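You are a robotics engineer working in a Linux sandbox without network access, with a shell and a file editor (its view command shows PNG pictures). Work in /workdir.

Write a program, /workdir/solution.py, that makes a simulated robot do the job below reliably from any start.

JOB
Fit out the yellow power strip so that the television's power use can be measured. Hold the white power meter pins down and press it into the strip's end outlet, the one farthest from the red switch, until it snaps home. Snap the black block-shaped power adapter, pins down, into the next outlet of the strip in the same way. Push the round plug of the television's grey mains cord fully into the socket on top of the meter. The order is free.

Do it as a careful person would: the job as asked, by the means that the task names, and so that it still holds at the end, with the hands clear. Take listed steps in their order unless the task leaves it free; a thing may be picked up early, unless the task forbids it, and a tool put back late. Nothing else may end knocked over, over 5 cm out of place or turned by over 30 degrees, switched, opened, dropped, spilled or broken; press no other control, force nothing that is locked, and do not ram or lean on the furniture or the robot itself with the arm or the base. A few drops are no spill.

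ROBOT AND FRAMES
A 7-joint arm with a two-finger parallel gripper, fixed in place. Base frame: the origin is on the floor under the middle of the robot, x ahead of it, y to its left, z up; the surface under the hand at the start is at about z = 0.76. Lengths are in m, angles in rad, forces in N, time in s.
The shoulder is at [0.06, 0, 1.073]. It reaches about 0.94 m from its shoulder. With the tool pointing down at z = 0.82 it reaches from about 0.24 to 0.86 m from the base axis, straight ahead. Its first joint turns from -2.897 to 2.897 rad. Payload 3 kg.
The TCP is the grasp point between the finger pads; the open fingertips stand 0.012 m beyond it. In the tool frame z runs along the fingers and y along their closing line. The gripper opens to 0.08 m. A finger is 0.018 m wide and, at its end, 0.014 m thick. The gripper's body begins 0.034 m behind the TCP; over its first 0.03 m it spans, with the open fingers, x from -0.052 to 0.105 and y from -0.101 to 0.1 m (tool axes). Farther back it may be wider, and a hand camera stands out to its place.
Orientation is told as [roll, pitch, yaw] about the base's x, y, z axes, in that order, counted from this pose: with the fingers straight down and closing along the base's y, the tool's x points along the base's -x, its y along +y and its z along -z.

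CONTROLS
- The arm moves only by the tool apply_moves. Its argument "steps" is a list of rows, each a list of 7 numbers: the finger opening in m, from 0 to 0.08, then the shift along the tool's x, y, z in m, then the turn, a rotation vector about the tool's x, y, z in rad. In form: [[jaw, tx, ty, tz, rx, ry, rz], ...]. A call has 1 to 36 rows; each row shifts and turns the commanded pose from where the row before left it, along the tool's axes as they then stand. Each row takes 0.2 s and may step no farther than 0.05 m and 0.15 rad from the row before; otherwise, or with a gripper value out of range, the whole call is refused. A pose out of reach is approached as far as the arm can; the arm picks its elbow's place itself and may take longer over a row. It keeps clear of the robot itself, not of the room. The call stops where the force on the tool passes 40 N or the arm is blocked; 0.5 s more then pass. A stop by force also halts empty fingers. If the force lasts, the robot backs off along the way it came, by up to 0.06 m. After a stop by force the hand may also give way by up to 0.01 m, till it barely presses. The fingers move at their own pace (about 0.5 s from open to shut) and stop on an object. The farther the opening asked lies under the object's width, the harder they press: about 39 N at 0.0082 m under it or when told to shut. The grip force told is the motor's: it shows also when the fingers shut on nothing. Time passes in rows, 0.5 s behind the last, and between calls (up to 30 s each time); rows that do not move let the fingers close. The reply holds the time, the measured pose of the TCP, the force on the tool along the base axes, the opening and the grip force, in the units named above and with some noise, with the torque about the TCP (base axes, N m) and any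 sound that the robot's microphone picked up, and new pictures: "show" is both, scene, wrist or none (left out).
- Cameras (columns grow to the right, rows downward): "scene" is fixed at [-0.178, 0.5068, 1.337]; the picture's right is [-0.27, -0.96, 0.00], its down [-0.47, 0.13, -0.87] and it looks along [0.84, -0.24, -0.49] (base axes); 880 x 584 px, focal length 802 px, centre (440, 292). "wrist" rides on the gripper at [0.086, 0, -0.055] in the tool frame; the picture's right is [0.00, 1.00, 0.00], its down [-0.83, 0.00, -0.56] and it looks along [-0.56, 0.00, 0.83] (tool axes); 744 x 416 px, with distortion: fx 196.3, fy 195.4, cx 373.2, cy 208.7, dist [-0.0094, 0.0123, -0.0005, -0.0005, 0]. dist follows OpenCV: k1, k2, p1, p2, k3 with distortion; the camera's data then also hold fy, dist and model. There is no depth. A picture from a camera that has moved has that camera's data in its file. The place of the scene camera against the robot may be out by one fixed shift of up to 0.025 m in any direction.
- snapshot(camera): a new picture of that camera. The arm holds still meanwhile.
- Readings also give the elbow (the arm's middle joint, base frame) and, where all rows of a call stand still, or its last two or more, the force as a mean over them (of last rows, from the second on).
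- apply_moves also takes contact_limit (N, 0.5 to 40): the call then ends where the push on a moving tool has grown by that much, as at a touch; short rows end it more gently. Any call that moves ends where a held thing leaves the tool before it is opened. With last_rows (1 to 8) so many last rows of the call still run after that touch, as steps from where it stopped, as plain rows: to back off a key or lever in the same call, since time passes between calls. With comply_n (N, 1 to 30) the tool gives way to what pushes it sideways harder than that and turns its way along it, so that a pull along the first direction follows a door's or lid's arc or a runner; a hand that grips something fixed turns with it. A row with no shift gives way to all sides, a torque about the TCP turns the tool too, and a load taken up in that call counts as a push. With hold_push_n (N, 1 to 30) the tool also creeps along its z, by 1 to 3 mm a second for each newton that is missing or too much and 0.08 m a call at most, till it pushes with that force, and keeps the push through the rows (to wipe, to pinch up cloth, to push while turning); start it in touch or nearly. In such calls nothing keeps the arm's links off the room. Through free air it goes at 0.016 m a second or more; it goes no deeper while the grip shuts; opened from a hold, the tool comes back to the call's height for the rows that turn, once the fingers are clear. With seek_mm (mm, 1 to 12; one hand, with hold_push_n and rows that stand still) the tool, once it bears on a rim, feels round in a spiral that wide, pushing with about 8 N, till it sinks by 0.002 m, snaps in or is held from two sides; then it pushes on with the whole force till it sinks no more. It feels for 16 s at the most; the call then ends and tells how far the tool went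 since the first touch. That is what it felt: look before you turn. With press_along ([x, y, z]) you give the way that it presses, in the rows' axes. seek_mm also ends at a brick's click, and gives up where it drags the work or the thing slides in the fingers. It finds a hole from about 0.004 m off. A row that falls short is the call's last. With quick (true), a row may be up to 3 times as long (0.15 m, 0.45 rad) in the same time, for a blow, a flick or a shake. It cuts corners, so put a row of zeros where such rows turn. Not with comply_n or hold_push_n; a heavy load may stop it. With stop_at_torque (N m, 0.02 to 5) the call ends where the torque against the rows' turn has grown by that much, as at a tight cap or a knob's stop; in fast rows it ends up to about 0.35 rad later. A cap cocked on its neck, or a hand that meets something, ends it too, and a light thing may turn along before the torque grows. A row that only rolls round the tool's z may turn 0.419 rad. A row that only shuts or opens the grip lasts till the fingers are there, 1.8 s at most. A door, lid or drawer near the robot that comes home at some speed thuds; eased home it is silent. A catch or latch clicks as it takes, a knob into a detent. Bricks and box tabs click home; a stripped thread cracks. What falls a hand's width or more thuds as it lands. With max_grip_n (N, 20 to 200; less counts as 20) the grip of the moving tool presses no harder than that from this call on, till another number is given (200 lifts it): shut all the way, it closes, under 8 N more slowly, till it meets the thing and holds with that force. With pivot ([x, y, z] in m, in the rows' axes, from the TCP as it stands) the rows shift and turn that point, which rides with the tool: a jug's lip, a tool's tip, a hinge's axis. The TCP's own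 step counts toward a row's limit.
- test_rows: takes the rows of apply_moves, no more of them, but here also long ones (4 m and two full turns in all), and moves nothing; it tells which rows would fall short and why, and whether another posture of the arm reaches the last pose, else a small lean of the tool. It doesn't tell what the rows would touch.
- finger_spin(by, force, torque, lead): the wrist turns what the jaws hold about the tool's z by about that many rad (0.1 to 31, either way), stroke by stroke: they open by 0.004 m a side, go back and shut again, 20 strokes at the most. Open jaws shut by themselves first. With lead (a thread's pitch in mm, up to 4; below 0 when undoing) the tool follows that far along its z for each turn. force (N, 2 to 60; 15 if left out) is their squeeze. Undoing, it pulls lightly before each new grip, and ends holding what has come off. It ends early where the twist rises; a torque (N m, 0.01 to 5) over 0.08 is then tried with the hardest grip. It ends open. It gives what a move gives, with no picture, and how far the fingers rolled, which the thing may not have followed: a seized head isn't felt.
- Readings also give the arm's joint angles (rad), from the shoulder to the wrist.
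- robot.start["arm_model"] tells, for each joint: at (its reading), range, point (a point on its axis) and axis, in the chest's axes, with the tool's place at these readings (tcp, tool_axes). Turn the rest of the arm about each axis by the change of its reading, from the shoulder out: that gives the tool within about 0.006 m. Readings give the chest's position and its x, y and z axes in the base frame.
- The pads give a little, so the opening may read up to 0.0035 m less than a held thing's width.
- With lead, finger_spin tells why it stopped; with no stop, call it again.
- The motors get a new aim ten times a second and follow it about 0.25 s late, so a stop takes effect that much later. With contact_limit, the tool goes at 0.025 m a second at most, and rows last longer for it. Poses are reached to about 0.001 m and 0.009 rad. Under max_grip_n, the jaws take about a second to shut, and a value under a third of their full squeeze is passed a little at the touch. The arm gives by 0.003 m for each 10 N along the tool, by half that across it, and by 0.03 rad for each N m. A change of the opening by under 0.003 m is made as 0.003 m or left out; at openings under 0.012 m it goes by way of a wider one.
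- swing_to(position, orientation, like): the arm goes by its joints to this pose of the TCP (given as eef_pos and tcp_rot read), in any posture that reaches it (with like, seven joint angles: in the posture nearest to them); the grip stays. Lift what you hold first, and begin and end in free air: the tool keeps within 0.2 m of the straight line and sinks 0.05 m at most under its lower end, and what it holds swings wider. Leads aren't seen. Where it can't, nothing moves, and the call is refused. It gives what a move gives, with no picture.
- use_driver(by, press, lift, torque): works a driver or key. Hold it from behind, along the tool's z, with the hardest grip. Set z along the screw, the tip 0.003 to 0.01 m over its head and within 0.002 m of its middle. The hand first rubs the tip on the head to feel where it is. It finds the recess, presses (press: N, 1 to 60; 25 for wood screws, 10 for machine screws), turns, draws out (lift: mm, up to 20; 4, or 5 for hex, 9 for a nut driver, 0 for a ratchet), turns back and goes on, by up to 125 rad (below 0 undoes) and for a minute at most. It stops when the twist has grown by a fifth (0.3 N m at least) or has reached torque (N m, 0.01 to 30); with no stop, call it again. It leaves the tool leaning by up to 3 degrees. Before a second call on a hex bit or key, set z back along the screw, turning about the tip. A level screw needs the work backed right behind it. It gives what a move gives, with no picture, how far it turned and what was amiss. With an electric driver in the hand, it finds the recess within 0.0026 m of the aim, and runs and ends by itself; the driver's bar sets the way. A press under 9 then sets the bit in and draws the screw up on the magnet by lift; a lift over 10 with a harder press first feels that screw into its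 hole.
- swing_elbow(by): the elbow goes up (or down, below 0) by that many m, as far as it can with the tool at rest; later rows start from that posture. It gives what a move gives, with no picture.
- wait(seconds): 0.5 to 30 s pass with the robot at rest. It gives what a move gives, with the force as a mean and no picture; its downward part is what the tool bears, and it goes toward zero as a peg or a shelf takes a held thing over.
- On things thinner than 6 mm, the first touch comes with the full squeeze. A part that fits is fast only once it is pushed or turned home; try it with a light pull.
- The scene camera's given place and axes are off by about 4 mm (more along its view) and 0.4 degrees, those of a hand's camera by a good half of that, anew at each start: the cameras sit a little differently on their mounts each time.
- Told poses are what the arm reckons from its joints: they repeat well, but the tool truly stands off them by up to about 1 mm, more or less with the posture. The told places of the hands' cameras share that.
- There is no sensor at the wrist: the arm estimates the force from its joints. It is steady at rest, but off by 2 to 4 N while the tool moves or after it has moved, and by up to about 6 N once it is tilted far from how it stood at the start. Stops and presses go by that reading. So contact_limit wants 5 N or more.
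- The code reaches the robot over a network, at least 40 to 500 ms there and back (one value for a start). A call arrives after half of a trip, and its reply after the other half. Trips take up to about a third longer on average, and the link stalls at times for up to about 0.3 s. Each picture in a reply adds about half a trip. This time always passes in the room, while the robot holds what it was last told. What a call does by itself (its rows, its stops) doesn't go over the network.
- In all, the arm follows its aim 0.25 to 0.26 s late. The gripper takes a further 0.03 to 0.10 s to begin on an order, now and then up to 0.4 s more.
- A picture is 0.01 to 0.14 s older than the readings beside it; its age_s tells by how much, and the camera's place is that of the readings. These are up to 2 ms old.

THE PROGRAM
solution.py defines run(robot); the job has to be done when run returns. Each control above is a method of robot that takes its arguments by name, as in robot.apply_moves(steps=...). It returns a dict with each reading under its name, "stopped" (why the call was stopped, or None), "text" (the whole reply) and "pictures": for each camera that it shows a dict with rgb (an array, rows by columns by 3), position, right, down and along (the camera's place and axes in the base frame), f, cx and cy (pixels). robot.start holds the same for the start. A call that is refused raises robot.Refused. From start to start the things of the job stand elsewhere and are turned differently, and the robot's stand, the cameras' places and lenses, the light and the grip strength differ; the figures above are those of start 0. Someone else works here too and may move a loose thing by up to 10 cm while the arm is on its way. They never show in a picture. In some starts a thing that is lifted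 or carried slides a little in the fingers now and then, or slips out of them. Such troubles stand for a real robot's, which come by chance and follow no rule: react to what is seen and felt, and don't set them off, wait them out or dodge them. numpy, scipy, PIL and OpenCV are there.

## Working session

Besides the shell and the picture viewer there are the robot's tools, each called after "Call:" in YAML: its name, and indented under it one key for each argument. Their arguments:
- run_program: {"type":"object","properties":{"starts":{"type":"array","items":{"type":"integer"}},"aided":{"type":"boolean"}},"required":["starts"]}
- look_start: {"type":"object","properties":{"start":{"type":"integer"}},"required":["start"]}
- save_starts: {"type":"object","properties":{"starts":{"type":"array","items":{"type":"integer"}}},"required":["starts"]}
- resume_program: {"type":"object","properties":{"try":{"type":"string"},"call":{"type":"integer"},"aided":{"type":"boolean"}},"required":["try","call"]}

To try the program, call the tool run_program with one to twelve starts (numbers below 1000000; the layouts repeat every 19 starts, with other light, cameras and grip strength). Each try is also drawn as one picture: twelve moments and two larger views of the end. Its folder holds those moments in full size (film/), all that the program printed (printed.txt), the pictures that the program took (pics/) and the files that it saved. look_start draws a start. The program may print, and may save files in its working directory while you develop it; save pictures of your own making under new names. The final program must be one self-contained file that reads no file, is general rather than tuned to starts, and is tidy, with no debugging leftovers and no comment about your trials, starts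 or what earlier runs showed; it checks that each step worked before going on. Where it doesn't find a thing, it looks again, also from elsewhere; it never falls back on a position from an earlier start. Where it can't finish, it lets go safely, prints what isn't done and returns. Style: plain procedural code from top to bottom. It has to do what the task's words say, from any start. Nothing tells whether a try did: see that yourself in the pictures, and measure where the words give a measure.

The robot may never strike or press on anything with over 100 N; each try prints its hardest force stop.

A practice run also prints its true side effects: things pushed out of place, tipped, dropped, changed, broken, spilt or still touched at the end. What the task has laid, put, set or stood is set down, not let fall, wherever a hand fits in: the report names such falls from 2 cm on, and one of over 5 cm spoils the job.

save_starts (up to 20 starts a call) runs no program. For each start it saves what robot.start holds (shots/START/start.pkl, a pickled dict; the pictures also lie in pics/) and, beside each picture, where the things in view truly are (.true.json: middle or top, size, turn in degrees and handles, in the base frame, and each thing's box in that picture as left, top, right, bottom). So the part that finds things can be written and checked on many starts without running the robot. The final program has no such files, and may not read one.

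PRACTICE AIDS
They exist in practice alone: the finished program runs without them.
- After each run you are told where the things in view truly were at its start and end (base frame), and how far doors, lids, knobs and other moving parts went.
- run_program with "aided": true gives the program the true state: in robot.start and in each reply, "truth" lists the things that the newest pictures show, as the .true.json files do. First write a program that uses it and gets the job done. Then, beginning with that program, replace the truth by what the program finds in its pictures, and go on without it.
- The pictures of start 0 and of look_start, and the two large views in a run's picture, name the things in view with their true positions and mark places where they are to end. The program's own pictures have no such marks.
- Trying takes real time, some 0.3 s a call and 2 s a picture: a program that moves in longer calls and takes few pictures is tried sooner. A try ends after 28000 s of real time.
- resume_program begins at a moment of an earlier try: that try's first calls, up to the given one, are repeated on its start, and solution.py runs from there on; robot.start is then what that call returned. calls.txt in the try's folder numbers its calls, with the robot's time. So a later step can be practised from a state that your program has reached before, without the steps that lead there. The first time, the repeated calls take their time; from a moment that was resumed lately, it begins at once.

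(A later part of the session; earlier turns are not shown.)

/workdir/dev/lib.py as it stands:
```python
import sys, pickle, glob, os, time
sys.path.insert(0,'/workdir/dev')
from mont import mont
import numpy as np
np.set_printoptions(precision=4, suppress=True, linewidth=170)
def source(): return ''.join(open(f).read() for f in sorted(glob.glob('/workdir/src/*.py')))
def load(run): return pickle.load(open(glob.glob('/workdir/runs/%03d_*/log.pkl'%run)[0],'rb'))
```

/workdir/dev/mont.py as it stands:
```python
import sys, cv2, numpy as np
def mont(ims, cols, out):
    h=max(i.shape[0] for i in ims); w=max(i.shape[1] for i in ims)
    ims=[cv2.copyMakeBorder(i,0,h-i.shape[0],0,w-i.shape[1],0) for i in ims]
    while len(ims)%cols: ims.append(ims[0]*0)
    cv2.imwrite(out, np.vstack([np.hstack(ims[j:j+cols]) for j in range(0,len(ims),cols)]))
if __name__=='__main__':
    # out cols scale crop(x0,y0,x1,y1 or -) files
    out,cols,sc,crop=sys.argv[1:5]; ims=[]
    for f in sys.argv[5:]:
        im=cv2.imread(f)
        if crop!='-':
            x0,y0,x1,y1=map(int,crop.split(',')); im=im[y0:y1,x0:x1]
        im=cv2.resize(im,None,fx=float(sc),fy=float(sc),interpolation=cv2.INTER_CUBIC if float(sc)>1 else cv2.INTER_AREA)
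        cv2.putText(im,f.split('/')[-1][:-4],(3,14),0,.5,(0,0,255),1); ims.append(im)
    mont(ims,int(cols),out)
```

Call:
run_program:
  starts: [0,1,3,5,10,17]
  aided: true

```text
start 0: the program ran to its end; ended at 81 s after 53 calls; force stops 0; side effects: none; picture: runs/013_start0/film.png
truly, at the start (base frame, m): second board outlet middle [0.493, 0.57, 0.794], turned -33.0 degrees; right board outlet middle [0.6, 0.5, 0.794], turned -33.0 degrees; television plug middle [0.625, 0.359, 0.783], turned 152.0 degrees; meter outlet middle [0.427, 0.337, 0.82], turned -52.0 degrees; meter reset key middle [0.416, 0.382, 0.81], slid to -0.0 (shut 0.0, open 0.001); meter mode key middle [0.402, 0.4, 0.804], slid to -0.0 (shut 0.0, open 0.001); power meter middle [0.409, 0.359, 0.782], turned -52.0 degrees; power adapter middle [0.379, 0.506, 0.791], turned -45.0 degrees; power board middle [0.478, 0.579, 0.777], turned -33.0 degrees
truly, at the end (base frame, m): second board outlet middle [0.493, 0.57, 0.794], turned -33.0 degrees; right board outlet middle [0.6, 0.5, 0.794], turned -33.0 degrees; television plug middle [0.629, 0.363, 0.784], turned 154.0 degrees; meter outlet middle [0.427, 0.337, 0.82], turned -52.0 degrees; meter reset key middle [0.416, 0.382, 0.81], slid to -0.0 (shut 0.0, open 0.001); power meter middle [0.409, 0.359, 0.782], turned -52.0 degrees; meter mode key middle [0.402, 0.4, 0.804], slid to -0.0 (shut 0.0, open 0.001); light pen plug middle [0.732, 0.168, 0.767], turned 45.0 degrees; console reset button middle [0.862, 0.403, 0.831], slid to -0.0 (shut 0.0, open 0.003); gamepad plug middle [0.756, 0.521, 0.791], turned -91.0 degrees; console power switch middle [0.862, 0.435, 0.832], slid to 0.012 (shut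 0.0, open 0.012); phono plug middle [0.849, 0.312, 0.765], turned 164.0 degrees; power adapter middle [0.379, 0.506, 0.791], turned -45.0 degrees; power board middle [0.478, 0.579, 0.777], turned -33.0 degrees; television mains cord middle [0.879, 0.225, 0.776]; light pen middle [0.828, 0.128, 0.767], turned -45.0 degrees
truly, parts that move: meter reset key slides from 0 (shut) to 1 (open) mm: -0 at the start, -0 to -0 on the way, -0 at the end; meter mode key slides from 0 (shut) to 1 (open) mm: -0 at the start, -0 to -0 on the way, -0 at the end; console reset button slides from 0 (shut) to 3 (open) mm: -0 at the start, -0 to -0 on the way, -0 at the end; console power switch slides from 0 (shut) to 12 (open) mm: 12 at the start, 12 to 12 on the way, 12 at the end; power board switch turns from -12 (shut) to 12 (open) degrees: 12 at the start, 12 to 12 on the way, 12 at the end
survey True [ 0.68 -0.11 -0.    2.32 -0.06  0.49 -3.04] [ 1.   -0.11 -0.32  2.32 -0.13  0.49 -2.98]
survey True [ 0.73 -0.1  -0.    2.32 -0.06  0.49 -3.03] [ 1.02 -0.1  -0.29  2.31 -0.12  0.49 -2.98]
cal True [ 0.83  0.73  0.    1.45 -0.    0.96 -1.73] [ 1.09  0.76 -0.34  1.44  0.28  0.98 -1.88]
cal True [ 0.74  0.68  0.    1.71  0.2   0.42 -0.42] [ 1.17  0.76 -0.48  1.66  0.78  0.55 -0.76]
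cal True [ 0.83  0.73  0.    1.45 -0.    0.96  1.41] [ 1.43  0.94 -0.84  1.41  0.73  1.11  1.04]
cal True [ 0.93  1.05 -0.    0.88 -0.02  1.55 -0.06] [ 1.19  1.12 -0.55  0.86  0.44  1.61 -0.22]
adapter True [ 1.01  0.39 -0.    2.04  0.    0.71  1.79] [ 1.91  0.65 -0.97  2.    0.7   0.87  1.34]
adapter True [ 1.01  0.39 -0.    2.04 -0.    0.71  0.22] [ 1.69  0.5  -0.71  2.02  0.47  0.78 -0.09]
meter True [ 0.8   0.16 -0.    2.4   0.    0.59  0.14] [ 1.73  0.26 -0.91  2.39  0.35  0.62 -0.11]
meter True [ 0.8   0.16 -0.    2.4   0.    0.59 -1.43] [ 1.5   0.21 -0.69  2.39  0.24  0.61 -1.6 ]
plug True [ 0.57  0.56 -0.    1.73 -0.    0.85 -2.4 ] [ 1.03  0.63 -0.53  1.72  0.39  0.89 -2.63]
plug True [ 0.57  0.56 -0.    1.73 -0.    0.85 -0.66] [ 1.26  0.76 -0.83  1.69  0.66  0.99 -1.03]
plug True [ 0.57  0.56 -0.    1.73 -0.    0.85  1.09] [ 1.41  0.93 -1.08  1.67  0.9   1.12  0.6 ]
low True [ 0.68  0.64 -0.01  1.93 -1.14  0.52  2.01] [ 1.73  1.19 -1.02  1.95  0.95  0.42  0.64]
low True [ 0.55  0.62  0.05  1.99  1.54  0.22 -1.94] [ 0.99  0.67 -0.44  2.    1.71  0.46 -1.93]

start 1: the program ran to its end; ended at 81 s after 49 calls; force stops 0; side effects: none; picture: runs/013_start1/film.png
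truly, at the start (base frame, m): second board outlet middle [0.493, 0.57, 0.794], turned -33.0 degrees; right board outlet middle [0.6, 0.5, 0.794], turned -33.0 degrees; television plug middle [0.587, 0.216, 0.786], turned -72.0 degrees; meter outlet middle [0.427, 0.336, 0.82], turned -52.0 degrees; meter reset key middle [0.416, 0.381, 0.81], slid to -0.0 (shut 0.0, open 0.001); power meter middle [0.409, 0.359, 0.782], turned -52.0 degrees; meter mode key middle [0.402, 0.4, 0.804], slid to -0.0 (shut 0.0, open 0.001); light pen plug middle [0.732, 0.168, 0.767], turned 45.0 degrees
truly, at the end (base frame, m): second board outlet middle [0.493, 0.57, 0.794], turned -33.0 degrees; right board outlet middle [0.6, 0.5, 0.794], turned -33.0 degrees; television plug middle [0.587, 0.216, 0.786], turned -72.0 degrees; meter outlet middle [0.427, 0.336, 0.82], turned -52.0 degrees; light pen plug middle [0.732, 0.168, 0.767], turned 45.0 degrees; power meter middle [0.409, 0.359, 0.782], turned -52.0 degrees; meter reset key middle [0.416, 0.381, 0.81], slid to -0.0 (shut 0.0, open 0.001); meter mode key middle [0.402, 0.4, 0.804], slid to -0.0 (shut 0.0, open 0.001); light pen middle [0.828, 0.128, 0.767], turned -45.0 degrees; television mains cord middle [0.889, 0.16, 0.787]; phono plug middle [0.849, 0.312, 0.765], turned 164.0 degrees; console reset button middle [0.862, 0.402, 0.831], slid to -0.0 (shut 0.0, open 0.003); power adapter middle [0.379, 0.506, 0.791], turned -45.0 degrees; console power switch middle [0.862, 0.434, 0.832], slid to 0.012 (shut 0.0, open 0.012); television remote power key middle [0.938, 0.174, 0.779], slid to -0.0 (shut 0.0, open 0.001); television remote one key middle [0.95, 0.165, 0.779], slid to -0.0 (shut 0.0, open 0.001)
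truly, parts that move: meter reset key slides from 0 (shut) to 1 (open) mm: -0 at the start, -0 to -0 on the way, -0 at the end; meter mode key slides from 0 (shut) to 1 (open) mm: -0 at the start, -0 to -0 on the way, -0 at the end; console reset button slides from 0 (shut) to 3 (open) mm: -0 at the start, -0 to -0 on the way, -0 at the end; power board switch turns from -12 (shut) to 12 (open) degrees: 12 at the start, 12 to 12 on the way, 12 at the end; universal remote mute key slides from 0 (shut) to 1 (open) mm: -0 at the start, -0 to -0 on the way, -0 at the end; universal remote louder key slides from 0 (shut) to 1 (open) mm: -0 at the start, -0 to -0 on the way, -0 at the end; console power switch slides from 0 (shut) to 12 (open) mm: 12 at the start, 12 to 12 on the way, 12 at the end; television remote power key slides from 0 (shut) to 1 (open) mm: -0 at the start, -0 to -0 on the way, -0 at the end
survey True [ 0.44 -0.13 -0.    2.35 -0.04  0.49 -3.07] [ 0.74 -0.13 -0.3   2.34 -0.11  0.49 -3.02]
survey True [ 0.73 -0.1  -0.    2.32 -0.06  0.49 -3.03] [ 0.87 -0.1  -0.14  2.32 -0.1   0.49 -3.  ]
cal True [ 0.83  0.73 -0.    1.45 -0.    0.96 -1.73] [ 1.    0.74 -0.21  1.44  0.18  0.97 -1.83]
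cal True [ 0.74  0.68  0.    1.71  0.2   0.42 -0.42] [ 1.06  0.73 -0.36  1.68  0.64  0.5  -0.68]
cal True [ 0.83  0.73 -0.    1.45 -0.    0.96  1.41] [ 1.35  0.88 -0.71  1.42  0.61  1.07  1.09]
cal True [ 0.93  1.05 -0.    0.88 -0.02  1.56 -0.06] [ 1.14  1.1  -0.44  0.86  0.34  1.59 -0.19]
adapter True [ 1.01  0.39 -0.    2.04 -0.    0.71  1.79] [ 1.8   0.56 -0.83  2.01  0.57  0.81  1.41]
adapter True [ 1.01  0.39 -0.    2.04 -0.    0.71  0.22] [ 1.57  0.46 -0.58  2.03  0.37  0.75 -0.02]
meter True [ 0.8   0.16  0.    2.4  -0.    0.59  0.14] [ 1.55  0.22 -0.74  2.39  0.24  0.61 -0.04]
meter True [ 0.8   0.16  0.    2.4  -0.    0.59 -1.43] [ 1.38  0.19 -0.58  2.39  0.18  0.61 -1.56]
plug True [ 0.39  0.3  -0.    2.15 -0.    0.69 -2.58] [ 0.97  0.36 -0.58  2.14  0.3   0.7  -2.78]
plug True [ 0.39  0.3   0.    2.15 -0.    0.69 -0.83] [ 1.23  0.46 -0.87  2.12  0.51  0.78 -1.18]
plug True [ 0.39  0.3   0.    2.15 -0.    0.69  0.91] [ 1.47  0.68 -1.14  2.09  0.81  0.91  0.38]
unreachable low
low True [ 0.33  0.44  0.02  2.28  1.67  0.35 -2.29] [ 1.03  0.56 -0.69  2.29  1.8   0.65 -2.21]

start 3: the program ran to its end; ended at 81 s after 53 calls; force stops 0; side effects: none; picture: runs/013_start3/film.png
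truly, at the start (base frame, m): second board outlet middle [0.493, 0.57, 0.794], turned -33.0 degrees; right board outlet middle [0.6, 0.5, 0.794], turned -33.0 degrees; television plug middle [0.774, 0.25, 0.793], turned 108.0 degrees; meter outlet middle [0.427, 0.337, 0.82], turned -52.0 degrees; meter reset key middle [0.416, 0.382, 0.81], slid to -0.0 (shut 0.0, open 0.001); power meter middle [0.409, 0.359, 0.782], turned -52.0 degrees; meter mode key middle [0.402, 0.4, 0.804], slid to -0.0 (shut 0.0, open 0.001); power adapter middle [0.379, 0.506, 0.791], turned -45.0 degrees
truly, at the end (base frame, m): second board outlet middle [0.493, 0.57, 0.794], turned -33.0 degrees; right board outlet middle [0.6, 0.5, 0.794], turned -33.0 degrees; television plug middle [0.765, 0.273, 0.793], turned 123.0 degrees; meter outlet middle [0.427, 0.337, 0.82], turned -52.0 degrees; light pen plug middle [0.732, 0.168, 0.767], turned 45.0 degrees; light pen middle [0.828, 0.128, 0.767], turned -45.0 degrees; television mains cord middle [0.901, 0.207, 0.784]; phono plug middle [0.849, 0.312, 0.765], turned 164.0 degrees; console reset button middle [0.862, 0.403, 0.831], slid to -0.0 (shut 0.0, open 0.003); television remote power key middle [0.938, 0.175, 0.779], slid to -0.0 (shut 0.0, open 0.001); television remote source key middle [0.951, 0.197, 0.779], slid to -0.0 (shut 0.0, open 0.001); television remote one key middle [0.95, 0.165, 0.779], slid to -0.0 (shut 0.0, open 0.001); television remote two key middle [0.958, 0.178, 0.779], slid to -0.0 (shut 0.0, open 0.001); console power switch middle [0.862, 0.435, 0.832], slid to 0.012 (shut 0.0, open 0.012); television remote three key middle [0.965, 0.191, 0.779], slid to -0.0 (shut 0.0, open 0.001); television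 remote four key middle [0.962, 0.158, 0.779], slid to -0.0 (shut 0.0, open 0.001)
truly, parts that move: meter reset key slides from 0 (shut) to 1 (open) mm: -0 at the start, -0 to -0 on the way, -0 at the end; meter mode key slides from 0 (shut) to 1 (open) mm: -0 at the start, -0 to -0 on the way, -0 at the end; console reset button slides from 0 (shut) to 3 (open) mm: -0 at the start, -0 to -0 on the way, -0 at the end; console power switch slides from 0 (shut) to 12 (open) mm: 12 at the start, 12 to 12 on the way, 12 at the end; power board switch turns from -12 (shut) to 12 (open) degrees: 12 at the start, 12 to 12 on the way, 12 at the end; television remote power key slides from 0 (shut) to 1 (open) mm: -0 at the start, -0 to -0 on the way, -0 at the end; television remote source key slides from 0 (shut) to 1 (open) mm: -0 at the start, -0 to -0 on the way, -0 at the end; television remote one key slides from 0 (shut) to 1 (open) mm: -0 at the start, -0 to -0 on the way, -0 at the end
survey True [ 0.64 -0.11 -0.    2.33 -0.05  0.49 -3.04] [ 1.14 -0.12 -0.49  2.32 -0.16  0.5  -2.97]
survey True [ 0.73 -0.1  -0.    2.32 -0.06  0.49 -3.03] [ 1.18 -0.11 -0.44  2.31 -0.15  0.5  -2.96]
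cal True [ 0.83  0.73  0.    1.45  0.    0.96 -1.73] [ 1.17  0.78 -0.44  1.44  0.36  1.   -1.92]
cal True [ 0.74  0.68  0.    1.71  0.2   0.42 -0.42] [ 1.24  0.79 -0.57  1.65  0.87  0.58 -0.8 ]
cal True [0.83 0.73 0.   1.45 0.   0.96 1.41] [ 1.46  0.98 -0.9   1.4   0.8   1.14  1.02]
cal True [ 0.93  1.05 -0.    0.88 -0.02  1.56 -0.06] [ 1.22  1.14 -0.62  0.86  0.5   1.62 -0.24]
adapter True [ 1.01  0.39 -0.    2.04  0.    0.71  1.79] [ 1.97  0.71 -1.04  1.99  0.79  0.92  1.29]
adapter True [1.01 0.39 0.   2.04 0.   0.71 0.22] [ 1.78  0.56 -0.81  2.01  0.55  0.81 -0.13]
meter True [ 0.8   0.16 -0.    2.4   0.    0.59  0.14] [ 1.84  0.3  -1.01  2.38  0.44  0.64 -0.17]
meter True [ 0.8   0.16 -0.    2.4   0.    0.59 -1.43] [ 1.62  0.23 -0.8   2.38  0.28  0.62 -1.63]
plug True [ 0.34  0.85  0.    1.22  0.    1.07 -2.63] [ 0.69  0.93 -0.55  1.22  0.48  1.12 -2.85]
plug True [ 0.34  0.85  0.    1.22  0.    1.07 -0.88] [ 0.83  1.03 -0.81  1.19  0.72  1.21 -1.2 ]
plug True [0.34 0.85 0.   1.22 0.   1.07 0.86] [ 0.9   1.12 -0.98  1.17  0.91  1.28  0.5 ]
low True [ 0.4   0.8  -0.02  1.68 -1.06  0.42  1.67] [ 1.31  1.27 -0.99  1.68  1.06  0.42  0.33]
low True [ 0.27  0.8   0.02  1.67  1.05  0.44 -1.69] [ 0.67  0.88 -0.48  1.64  1.42  0.68 -1.79]

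start 5: the program ran to its end; ended at 79 s after 49 calls; force stops 0; side effects: none; picture: runs/013_start5/film.png
truly, at the start (base frame, m): second board outlet middle [0.528, 0.605, 0.794], turned -33.0 degrees; right board outlet middle [0.636, 0.536, 0.794], turned -33.0 degrees; television plug middle [0.695, 0.335, 0.794], turned 168.0 degrees; meter outlet middle [0.462, 0.372, 0.82], turned -52.0 degrees; power meter middle [0.445, 0.394, 0.782], turned -52.0 degrees; meter reset key middle [0.452, 0.417, 0.81], slid to -0.0 (shut 0.0, open 0.001); meter mode key middle [0.437, 0.435, 0.804], slid to -0.0 (shut 0.0, open 0.001); light pen plug middle [0.767, 0.203, 0.767], turned 45.0 degrees
truly, at the end (base frame, m): second board outlet middle [0.528, 0.605, 0.794], turned -33.0 degrees; right board outlet middle [0.636, 0.536, 0.794], turned -33.0 degrees; television plug middle [0.695, 0.335, 0.794], turned 168.0 degrees; meter outlet middle [0.462, 0.372, 0.82], turned -52.0 degrees; light pen plug middle [0.767, 0.203, 0.767], turned 45.0 degrees; meter reset key middle [0.452, 0.417, 0.81], slid to -0.0 (shut 0.0, open 0.001); phono plug middle [0.884, 0.347, 0.765], turned 164.0 degrees; console reset button middle [0.897, 0.438, 0.831], slid to -0.0 (shut 0.0, open 0.003); power meter middle [0.445, 0.394, 0.782], turned -52.0 degrees; light pen middle [0.863, 0.163, 0.767], turned -45.0 degrees; television mains cord middle [0.92, 0.243, 0.78]; console power switch middle [0.898, 0.47, 0.832], slid to 0.012 (shut 0.0, open 0.012); meter mode key middle [0.437, 0.435, 0.804], slid to -0.0 (shut 0.0, open 0.001); gamepad plug middle [0.791, 0.556, 0.791], turned -91.0 degrees; television remote power key middle [0.974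, 0.21, 0.779], slid to -0.0 (shut 0.0, open 0.001); game cartridge middle [0.936, 0.509, 0.828], turned -91.0 degrees
truly, parts that move: meter reset key slides from 0 (shut) to 1 (open) mm: -0 at the start, -0 to -0 on the way, -0 at the end; meter mode key slides from 0 (shut) to 1 (open) mm: -0 at the start, -0 to -0 on the way, -0 at the end; power board switch turns from -12 (shut) to 12 (open) degrees: 12 at the start, 12 to 12 on the way, 12 at the end; console power switch slides from 0 (shut) to 12 (open) mm: 12 at the start, 12 to 12 on the way, 12 at the end; console reset button slides from 0 (shut) to 3 (open) mm: -0 at the start, -0 to -0 on the way, -0 at the end; television remote power key slides from 0 (shut) to 1 (open) mm: -0 at the start, -0 to -0 on the way, -0 at the end; television remote source key slides from 0 (shut) to 1 (open) mm: -0 at the start, -0 to -0 on the way, -0 at the end
survey True [ 0.32 -0.13 -0.    2.35 -0.03  0.48 -3.09] [ 0.74 -0.15 -0.41  2.35 -0.15  0.49 -3.  ]
survey True [ 0.73 -0.1  -0.    2.32 -0.06  0.49 -3.03] [ 0.93 -0.1  -0.2   2.31 -0.1   0.5  -2.99]
cal True [ 0.83  0.94  0.    1.08 -0.    1.12 -1.74] [ 0.96  0.94 -0.22  1.09  0.2   1.12 -1.82]
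cal True [ 0.74  0.83  0.    1.44  0.16  0.54 -0.38] [ 1.06  0.89 -0.42  1.41  0.66  0.63 -0.64]
cal True [ 0.83  0.94  0.    1.08 -0.    1.12  1.41] [ 1.23  1.07 -0.72  1.05  0.67  1.23  1.15]
unreachable cal
adapter True [ 0.99  0.51 -0.    1.83 -0.    0.8   1.78] [ 1.72  0.71 -0.83  1.8   0.64  0.93  1.4 ]
adapter True [ 0.99  0.51 -0.    1.83 -0.    0.8   0.21] [ 1.52  0.61 -0.58  1.81  0.43  0.86 -0.06]
meter True [ 0.8   0.27 -0.    2.22 -0.    0.65  0.13] [ 1.52  0.37 -0.72  2.2   0.37  0.69 -0.12]
meter True [ 0.8   0.27 -0.    2.22 -0.    0.65 -1.44] [ 1.25  0.31 -0.46  2.21  0.22  0.67 -1.59]
plug True [ 0.49  0.71  0.    1.48 -0.    0.96 -2.48] [ 0.78  0.75 -0.38  1.46  0.31  0.99 -2.65]
plug True [ 0.49  0.71 -0.    1.48 -0.    0.96 -0.74] [ 0.98  0.83 -0.66  1.45  0.55  1.05 -1.02]
plug True [ 0.49  0.71  0.    1.48 -0.    0.96  1.01] [ 1.13  0.96 -0.91  1.43  0.79  1.15  0.62]
low True [ 0.58  0.73 -0.01  1.78 -1.08  0.5   1.86] [ 1.49  1.15 -0.93  1.82  0.78  0.37  0.66]
low True [ 0.46  0.71  0.03  1.84  1.27  0.3  -1.76] [ 0.63  0.72 -0.18  1.83  1.4   0.4  -1.8 ]

start 10: the program ran to its end; ended at 93 s after 49 calls; force stops 1, the hardest at 40 N; side effects: none; picture: runs/013_start10/film.png
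truly, at the start (base frame, m): second board outlet middle [0.458, 0.535, 0.794], turned -33.0 degrees; right board outlet middle [0.565, 0.465, 0.794], turned -33.0 degrees; television plug middle [0.474, 0.344, 0.793], turned -153.0 degrees; meter outlet middle [0.396, 0.302, 0.82], turned -50.0 degrees; power adapter middle [0.344, 0.471, 0.791], turned -45.0 degrees; meter mode key middle [0.369, 0.364, 0.804], slid to -0.0 (shut 0.0, open 0.001); dust brush middle [-0.071, 0.707, 0.778], turned -31.0 degrees; meter reset key middle [0.384, 0.346, 0.81], slid to -0.0 (shut 0.0, open 0.001); power board switch middle [0.312, 0.628, 0.796], turned to 12.0 degrees (shut -12.0, open 12.0); power meter middle [0.378, 0.323, 0.782], turned -50.0 degrees
truly, at the end (base frame, m): second board outlet middle [0.458, 0.535, 0.794], turned -33.0 degrees; right board outlet middle [0.565, 0.465, 0.794], turned -33.0 degrees; television plug middle [0.474, 0.344, 0.793], turned -153.0 degrees; meter outlet middle [0.396, 0.301, 0.82], turned -51.0 degrees; meter reset key middle [0.384, 0.346, 0.81], slid to -0.0 (shut 0.0, open 0.001); power meter middle [0.378, 0.323, 0.782], turned -51.0 degrees; meter mode key middle [0.37, 0.364, 0.804], slid to -0.0 (shut 0.0, open 0.001); power adapter middle [0.344, 0.471, 0.791], turned -45.0 degrees; power board middle [0.443, 0.544, 0.777], turned -33.0 degrees; light pen plug middle [0.696, 0.132, 0.767], turned 45.0 degrees; gamepad plug middle [0.72, 0.486, 0.791], turned -91.0 degrees; power board switch middle [0.312, 0.628, 0.796], turned to 12.0 degrees (shut -12.0, open 12.0); console reset button middle [0.826, 0.367, 0.831], slid to -0.0 (shut 0.0, open 0.003); console power switch middle [0.827, 0.399, 0.832],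 slid to 0.012 (shut 0.0, open 0.012); phono plug middle [0.814, 0.277, 0.765], turned 164.0 degrees; gamepad cord middle [0.737, 0.559, 0.767]
truly, parts that move: meter mode key slides from 0 (shut) to 1 (open) mm: -0 at the start, -0 to -0 on the way, -0 at the end; meter reset key slides from 0 (shut) to 1 (open) mm: -0 at the start, -0 to -0 on the way, -0 at the end; power board switch turns from -12 (shut) to 12 (open) degrees: 12 at the start, 12 to 12 on the way, 12 at the end; console reset button slides from 0 (shut) to 3 (open) mm: -0 at the start, -0 to -0 on the way, -0 at the end; console power switch slides from 0 (shut) to 12 (open) mm: 12 at the start, 12 to 12 on the way, 12 at the end; universal remote mute key slides from 0 (shut) to 1 (open) mm: -0 at the start, -0 to -0 on the way, -0 at the end
survey True [ 1.58  0.03 -0.    2.17 -0.09  0.52 -2.98] [ 1.41  0.02  0.17  2.17 -0.09  0.51 -2.98]
survey True [ 0.73 -0.1  -0.    2.32 -0.06  0.49 -3.03] [ 1.03 -0.11 -0.3   2.32 -0.13  0.5  -2.98]
cal True [ 0.84  0.58  0.    1.71  0.    0.85 -1.73] [ 1.12  0.61 -0.32  1.7   0.24  0.87 -1.88]
cal True [ 0.75  0.56  0.    1.93  0.25  0.32 -0.47] [ 1.15  0.61 -0.41  1.89  0.74  0.43 -0.79]
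cal True [0.84 0.58 0.   1.71 0.   0.85 1.41] [ 1.52  0.78 -0.82  1.67  0.66  0.99  1.02]
cal True [ 0.94  0.81 -0.    1.32 -0.02  1.36 -0.05] [ 1.31  0.89 -0.54  1.31  0.37  1.4  -0.25]
adapter True [ 1.03  0.27  0.    2.22 -0.    0.65  1.81] [ 1.96  0.47 -0.94  2.19  0.56  0.75  1.42]
adapter True [ 1.03  0.27  0.    2.22 -0.    0.65  0.24] [ 1.73  0.36 -0.7   2.21  0.36  0.69 -0.01]
meter True [ 0.79  0.04  0.    2.56 -0.    0.54  0.13] [ 1.66  0.07 -0.86  2.55  0.1   0.55  0.05]
meter True [ 0.79  0.04  0.    2.56 -0.    0.54 -1.44] [ 1.68  0.07 -0.87  2.55  0.1   0.55 -1.5 ]
plug True [ 0.69  0.23  0.    2.26 -0.    0.65 -2.27] [ 1.53  0.34 -0.84  2.25  0.4   0.7  -2.56]
plug True [ 0.69  0.23  0.    2.26 -0.    0.65 -0.53] [ 1.79  0.51 -1.1   2.22  0.67  0.79 -0.99]
plug True [ 0.69  0.23  0.    2.26 -0.    0.65  1.22] [ 1.96  0.8  -1.32  2.18  0.98  1.    0.58]
unreachable low
low False [ 0.69  0.4   0.04  2.33  2.24  0.21 -2.54] [ 1.76  0.55 -1.    2.45  2.04  0.56 -2.01]

start 17: the program ran to its end; ended at 90 s after 49 calls; force stops 0; side effects: none; picture: runs/013_start17/film.png
truly, at the start (base frame, m): second board outlet middle [0.493, 0.499, 0.794], turned -33.0 degrees; right board outlet middle [0.6, 0.429, 0.794], turned -33.0 degrees; television plug middle [0.508, 0.087, 0.789], turned -91.0 degrees; meter outlet middle [0.427, 0.266, 0.82], turned -52.0 degrees; power adapter middle [0.379, 0.436, 0.791], turned -45.0 degrees; power board switch middle [0.348, 0.593, 0.796], turned to 12.0 degrees (shut -12.0, open 12.0); meter mode key middle [0.402, 0.329, 0.804], slid to -0.0 (shut 0.0, open 0.001); meter reset key middle [0.416, 0.311, 0.81], slid to -0.0 (shut 0.0, open 0.001); power board middle [0.479, 0.508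, 0.777], turned -33.0 degrees; power meter middle [0.409, 0.288, 0.782], turned -52.0 degrees; coiled av lead middle [0.444, 0.737, 0.806], turned -53.0 degrees
truly, at the end (base frame, m): second board outlet middle [0.493, 0.499, 0.794], turned -33.0 degrees; right board outlet middle [0.6, 0.429, 0.794], turned -33.0 degrees; television plug middle [0.508, 0.087, 0.789], turned -92.0 degrees; meter outlet middle [0.427, 0.266, 0.82], turned -52.0 degrees; power meter middle [0.409, 0.288, 0.782], turned -52.0 degrees; meter reset key middle [0.416, 0.311, 0.81], slid to -0.0 (shut 0.0, open 0.001); light pen plug middle [0.732, 0.097, 0.767], turned 45.0 degrees; meter mode key middle [0.402, 0.329, 0.804], slid to -0.0 (shut 0.0, open 0.001); light pen middle [0.828, 0.057, 0.767], turned -45.0 degrees; television mains cord middle [0.861, 0.062, 0.789]; power adapter middle [0.379, 0.436, 0.791], turned -45.0 degrees
truly, parts that move: power board switch turns from -12 (shut) to 12 (open) degrees: 12 at the start, 12 to 12 on the way, 12 at the end; meter mode key slides from 0 (shut) to 1 (open) mm: -0 at the start, -0 to -0 on the way, -0 at the end; meter reset key slides from 0 (shut) to 1 (open) mm: -0 at the start, -0 to -0 on the way, -0 at the end; console power switch slides from 0 (shut) to 12 (open) mm: 12 at the start, 12 to 12 on the way, 12 at the end; console reset button slides from 0 (shut) to 3 (open) mm: -0 at the start, -0 to -0 on the way, -0 at the end; television remote power key slides from 0 (shut) to 1 (open) mm: -0 at the start, -0 to -0 on the way, -0 at the end
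survey True [ 1.12 -0.05 -0.    2.26 -0.08  0.5  -2.99] [ 1.16 -0.05 -0.04  2.26 -0.08  0.5  -2.98]
survey True [ 0.73 -0.1  -0.    2.32 -0.06  0.49 -3.03] [ 1.05 -0.1  -0.32  2.31 -0.13  0.5  -2.98]
cal True [ 0.76  0.58  0.    1.72  0.    0.85 -1.8 ] [ 1.04  0.6  -0.32  1.71  0.24  0.87 -1.95]
cal True [ 0.67  0.57  0.    1.91  0.31  0.35 -0.59] [ 1.06  0.62 -0.41  1.86  0.77  0.46 -0.89]
cal True [0.76 0.58 0.   1.72 0.   0.85 1.34] [ 1.46  0.78 -0.84  1.68  0.68  0.99  0.95]
cal True [ 0.87  0.78 -0.    1.37 -0.04  1.34 -0.11] [ 1.26  0.87 -0.55  1.36  0.35  1.38 -0.32]
adapter True [ 0.94  0.25 -0.    2.26  0.    0.63  1.72] [ 1.92  0.45 -0.97  2.22  0.57  0.74  1.33]
adapter True [ 0.94  0.25 -0.    2.26  0.    0.63  0.15] [ 1.66  0.34 -0.72  2.25  0.34  0.67 -0.08]
meter True [ 0.69  0.04 -0.    2.56  0.    0.54  0.03] [ 1.58  0.07 -0.88  2.56  0.1   0.55 -0.04]
meter True [ 0.69  0.04  0.    2.56  0.    0.54 -1.54] [ 1.72  0.08 -1.02  2.55  0.13  0.55 -1.64]
plug True [ 0.19  0.03  0.    2.54  0.    0.57 -2.78] [ 1.89 -0.24 -1.74  2.53 -0.42  0.61 -2.48]
plug True [ 0.19  0.03 -0.    2.54  0.    0.57 -1.03] [ 1.58  0.15 -1.36  2.54  0.28  0.59 -1.23]
plug True [ 0.19  0.03 -0.    2.54  0.    0.57  0.72] [ 1.71  0.51 -1.46  2.49  0.77  0.76  0.17]
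unreachable low
low True [ 0.07  0.26  0.01  2.57  1.65  0.46 -2.55] [ 2.36 -0.4  -2.29  2.56  1.53  0.19 -2.57]
```

```bash
cd /workdir; cat >> dev/lib.py <<'E'
def logs(run):
    return {int(d.split('start')[1]):pickle.load(open(d+'/log.pkl','rb')) for d in sorted(glob.glob('/workdir/runs/%03d_*'%run)) if os.path.exists(d+'/log.pkl')}
def shots(L,tag=''): return [r for w,k,r in L if tag in w and 'wrist' in r.get('pictures',{})]
def truth(L,name):
    for _,_,r in L:
        for x in r.get('truth') or []:
            if x['name']==name: return x
E
cd dev; python3 - <<'E'
from lib import *
import cv2
A=logs(13); ims=[];lo=[]
for s,L in A.items():
    ims.append(shots(L,'survey')[1]['pictures']['wrist']['rgb'][...,::-1])
    for r in shots(L,'low'): lo.append(cv2.resize(r['pictures']['wrist']['rgb'][215:345,300:450,::-1],None,fx=2.5,fy=2.5,interpolation=cv2.INTER_CUBIC))
mont(ims[:4],2,'../v/a.png'); mont(lo,4,'../v/b.png')
E
```

```text
(no output)
```

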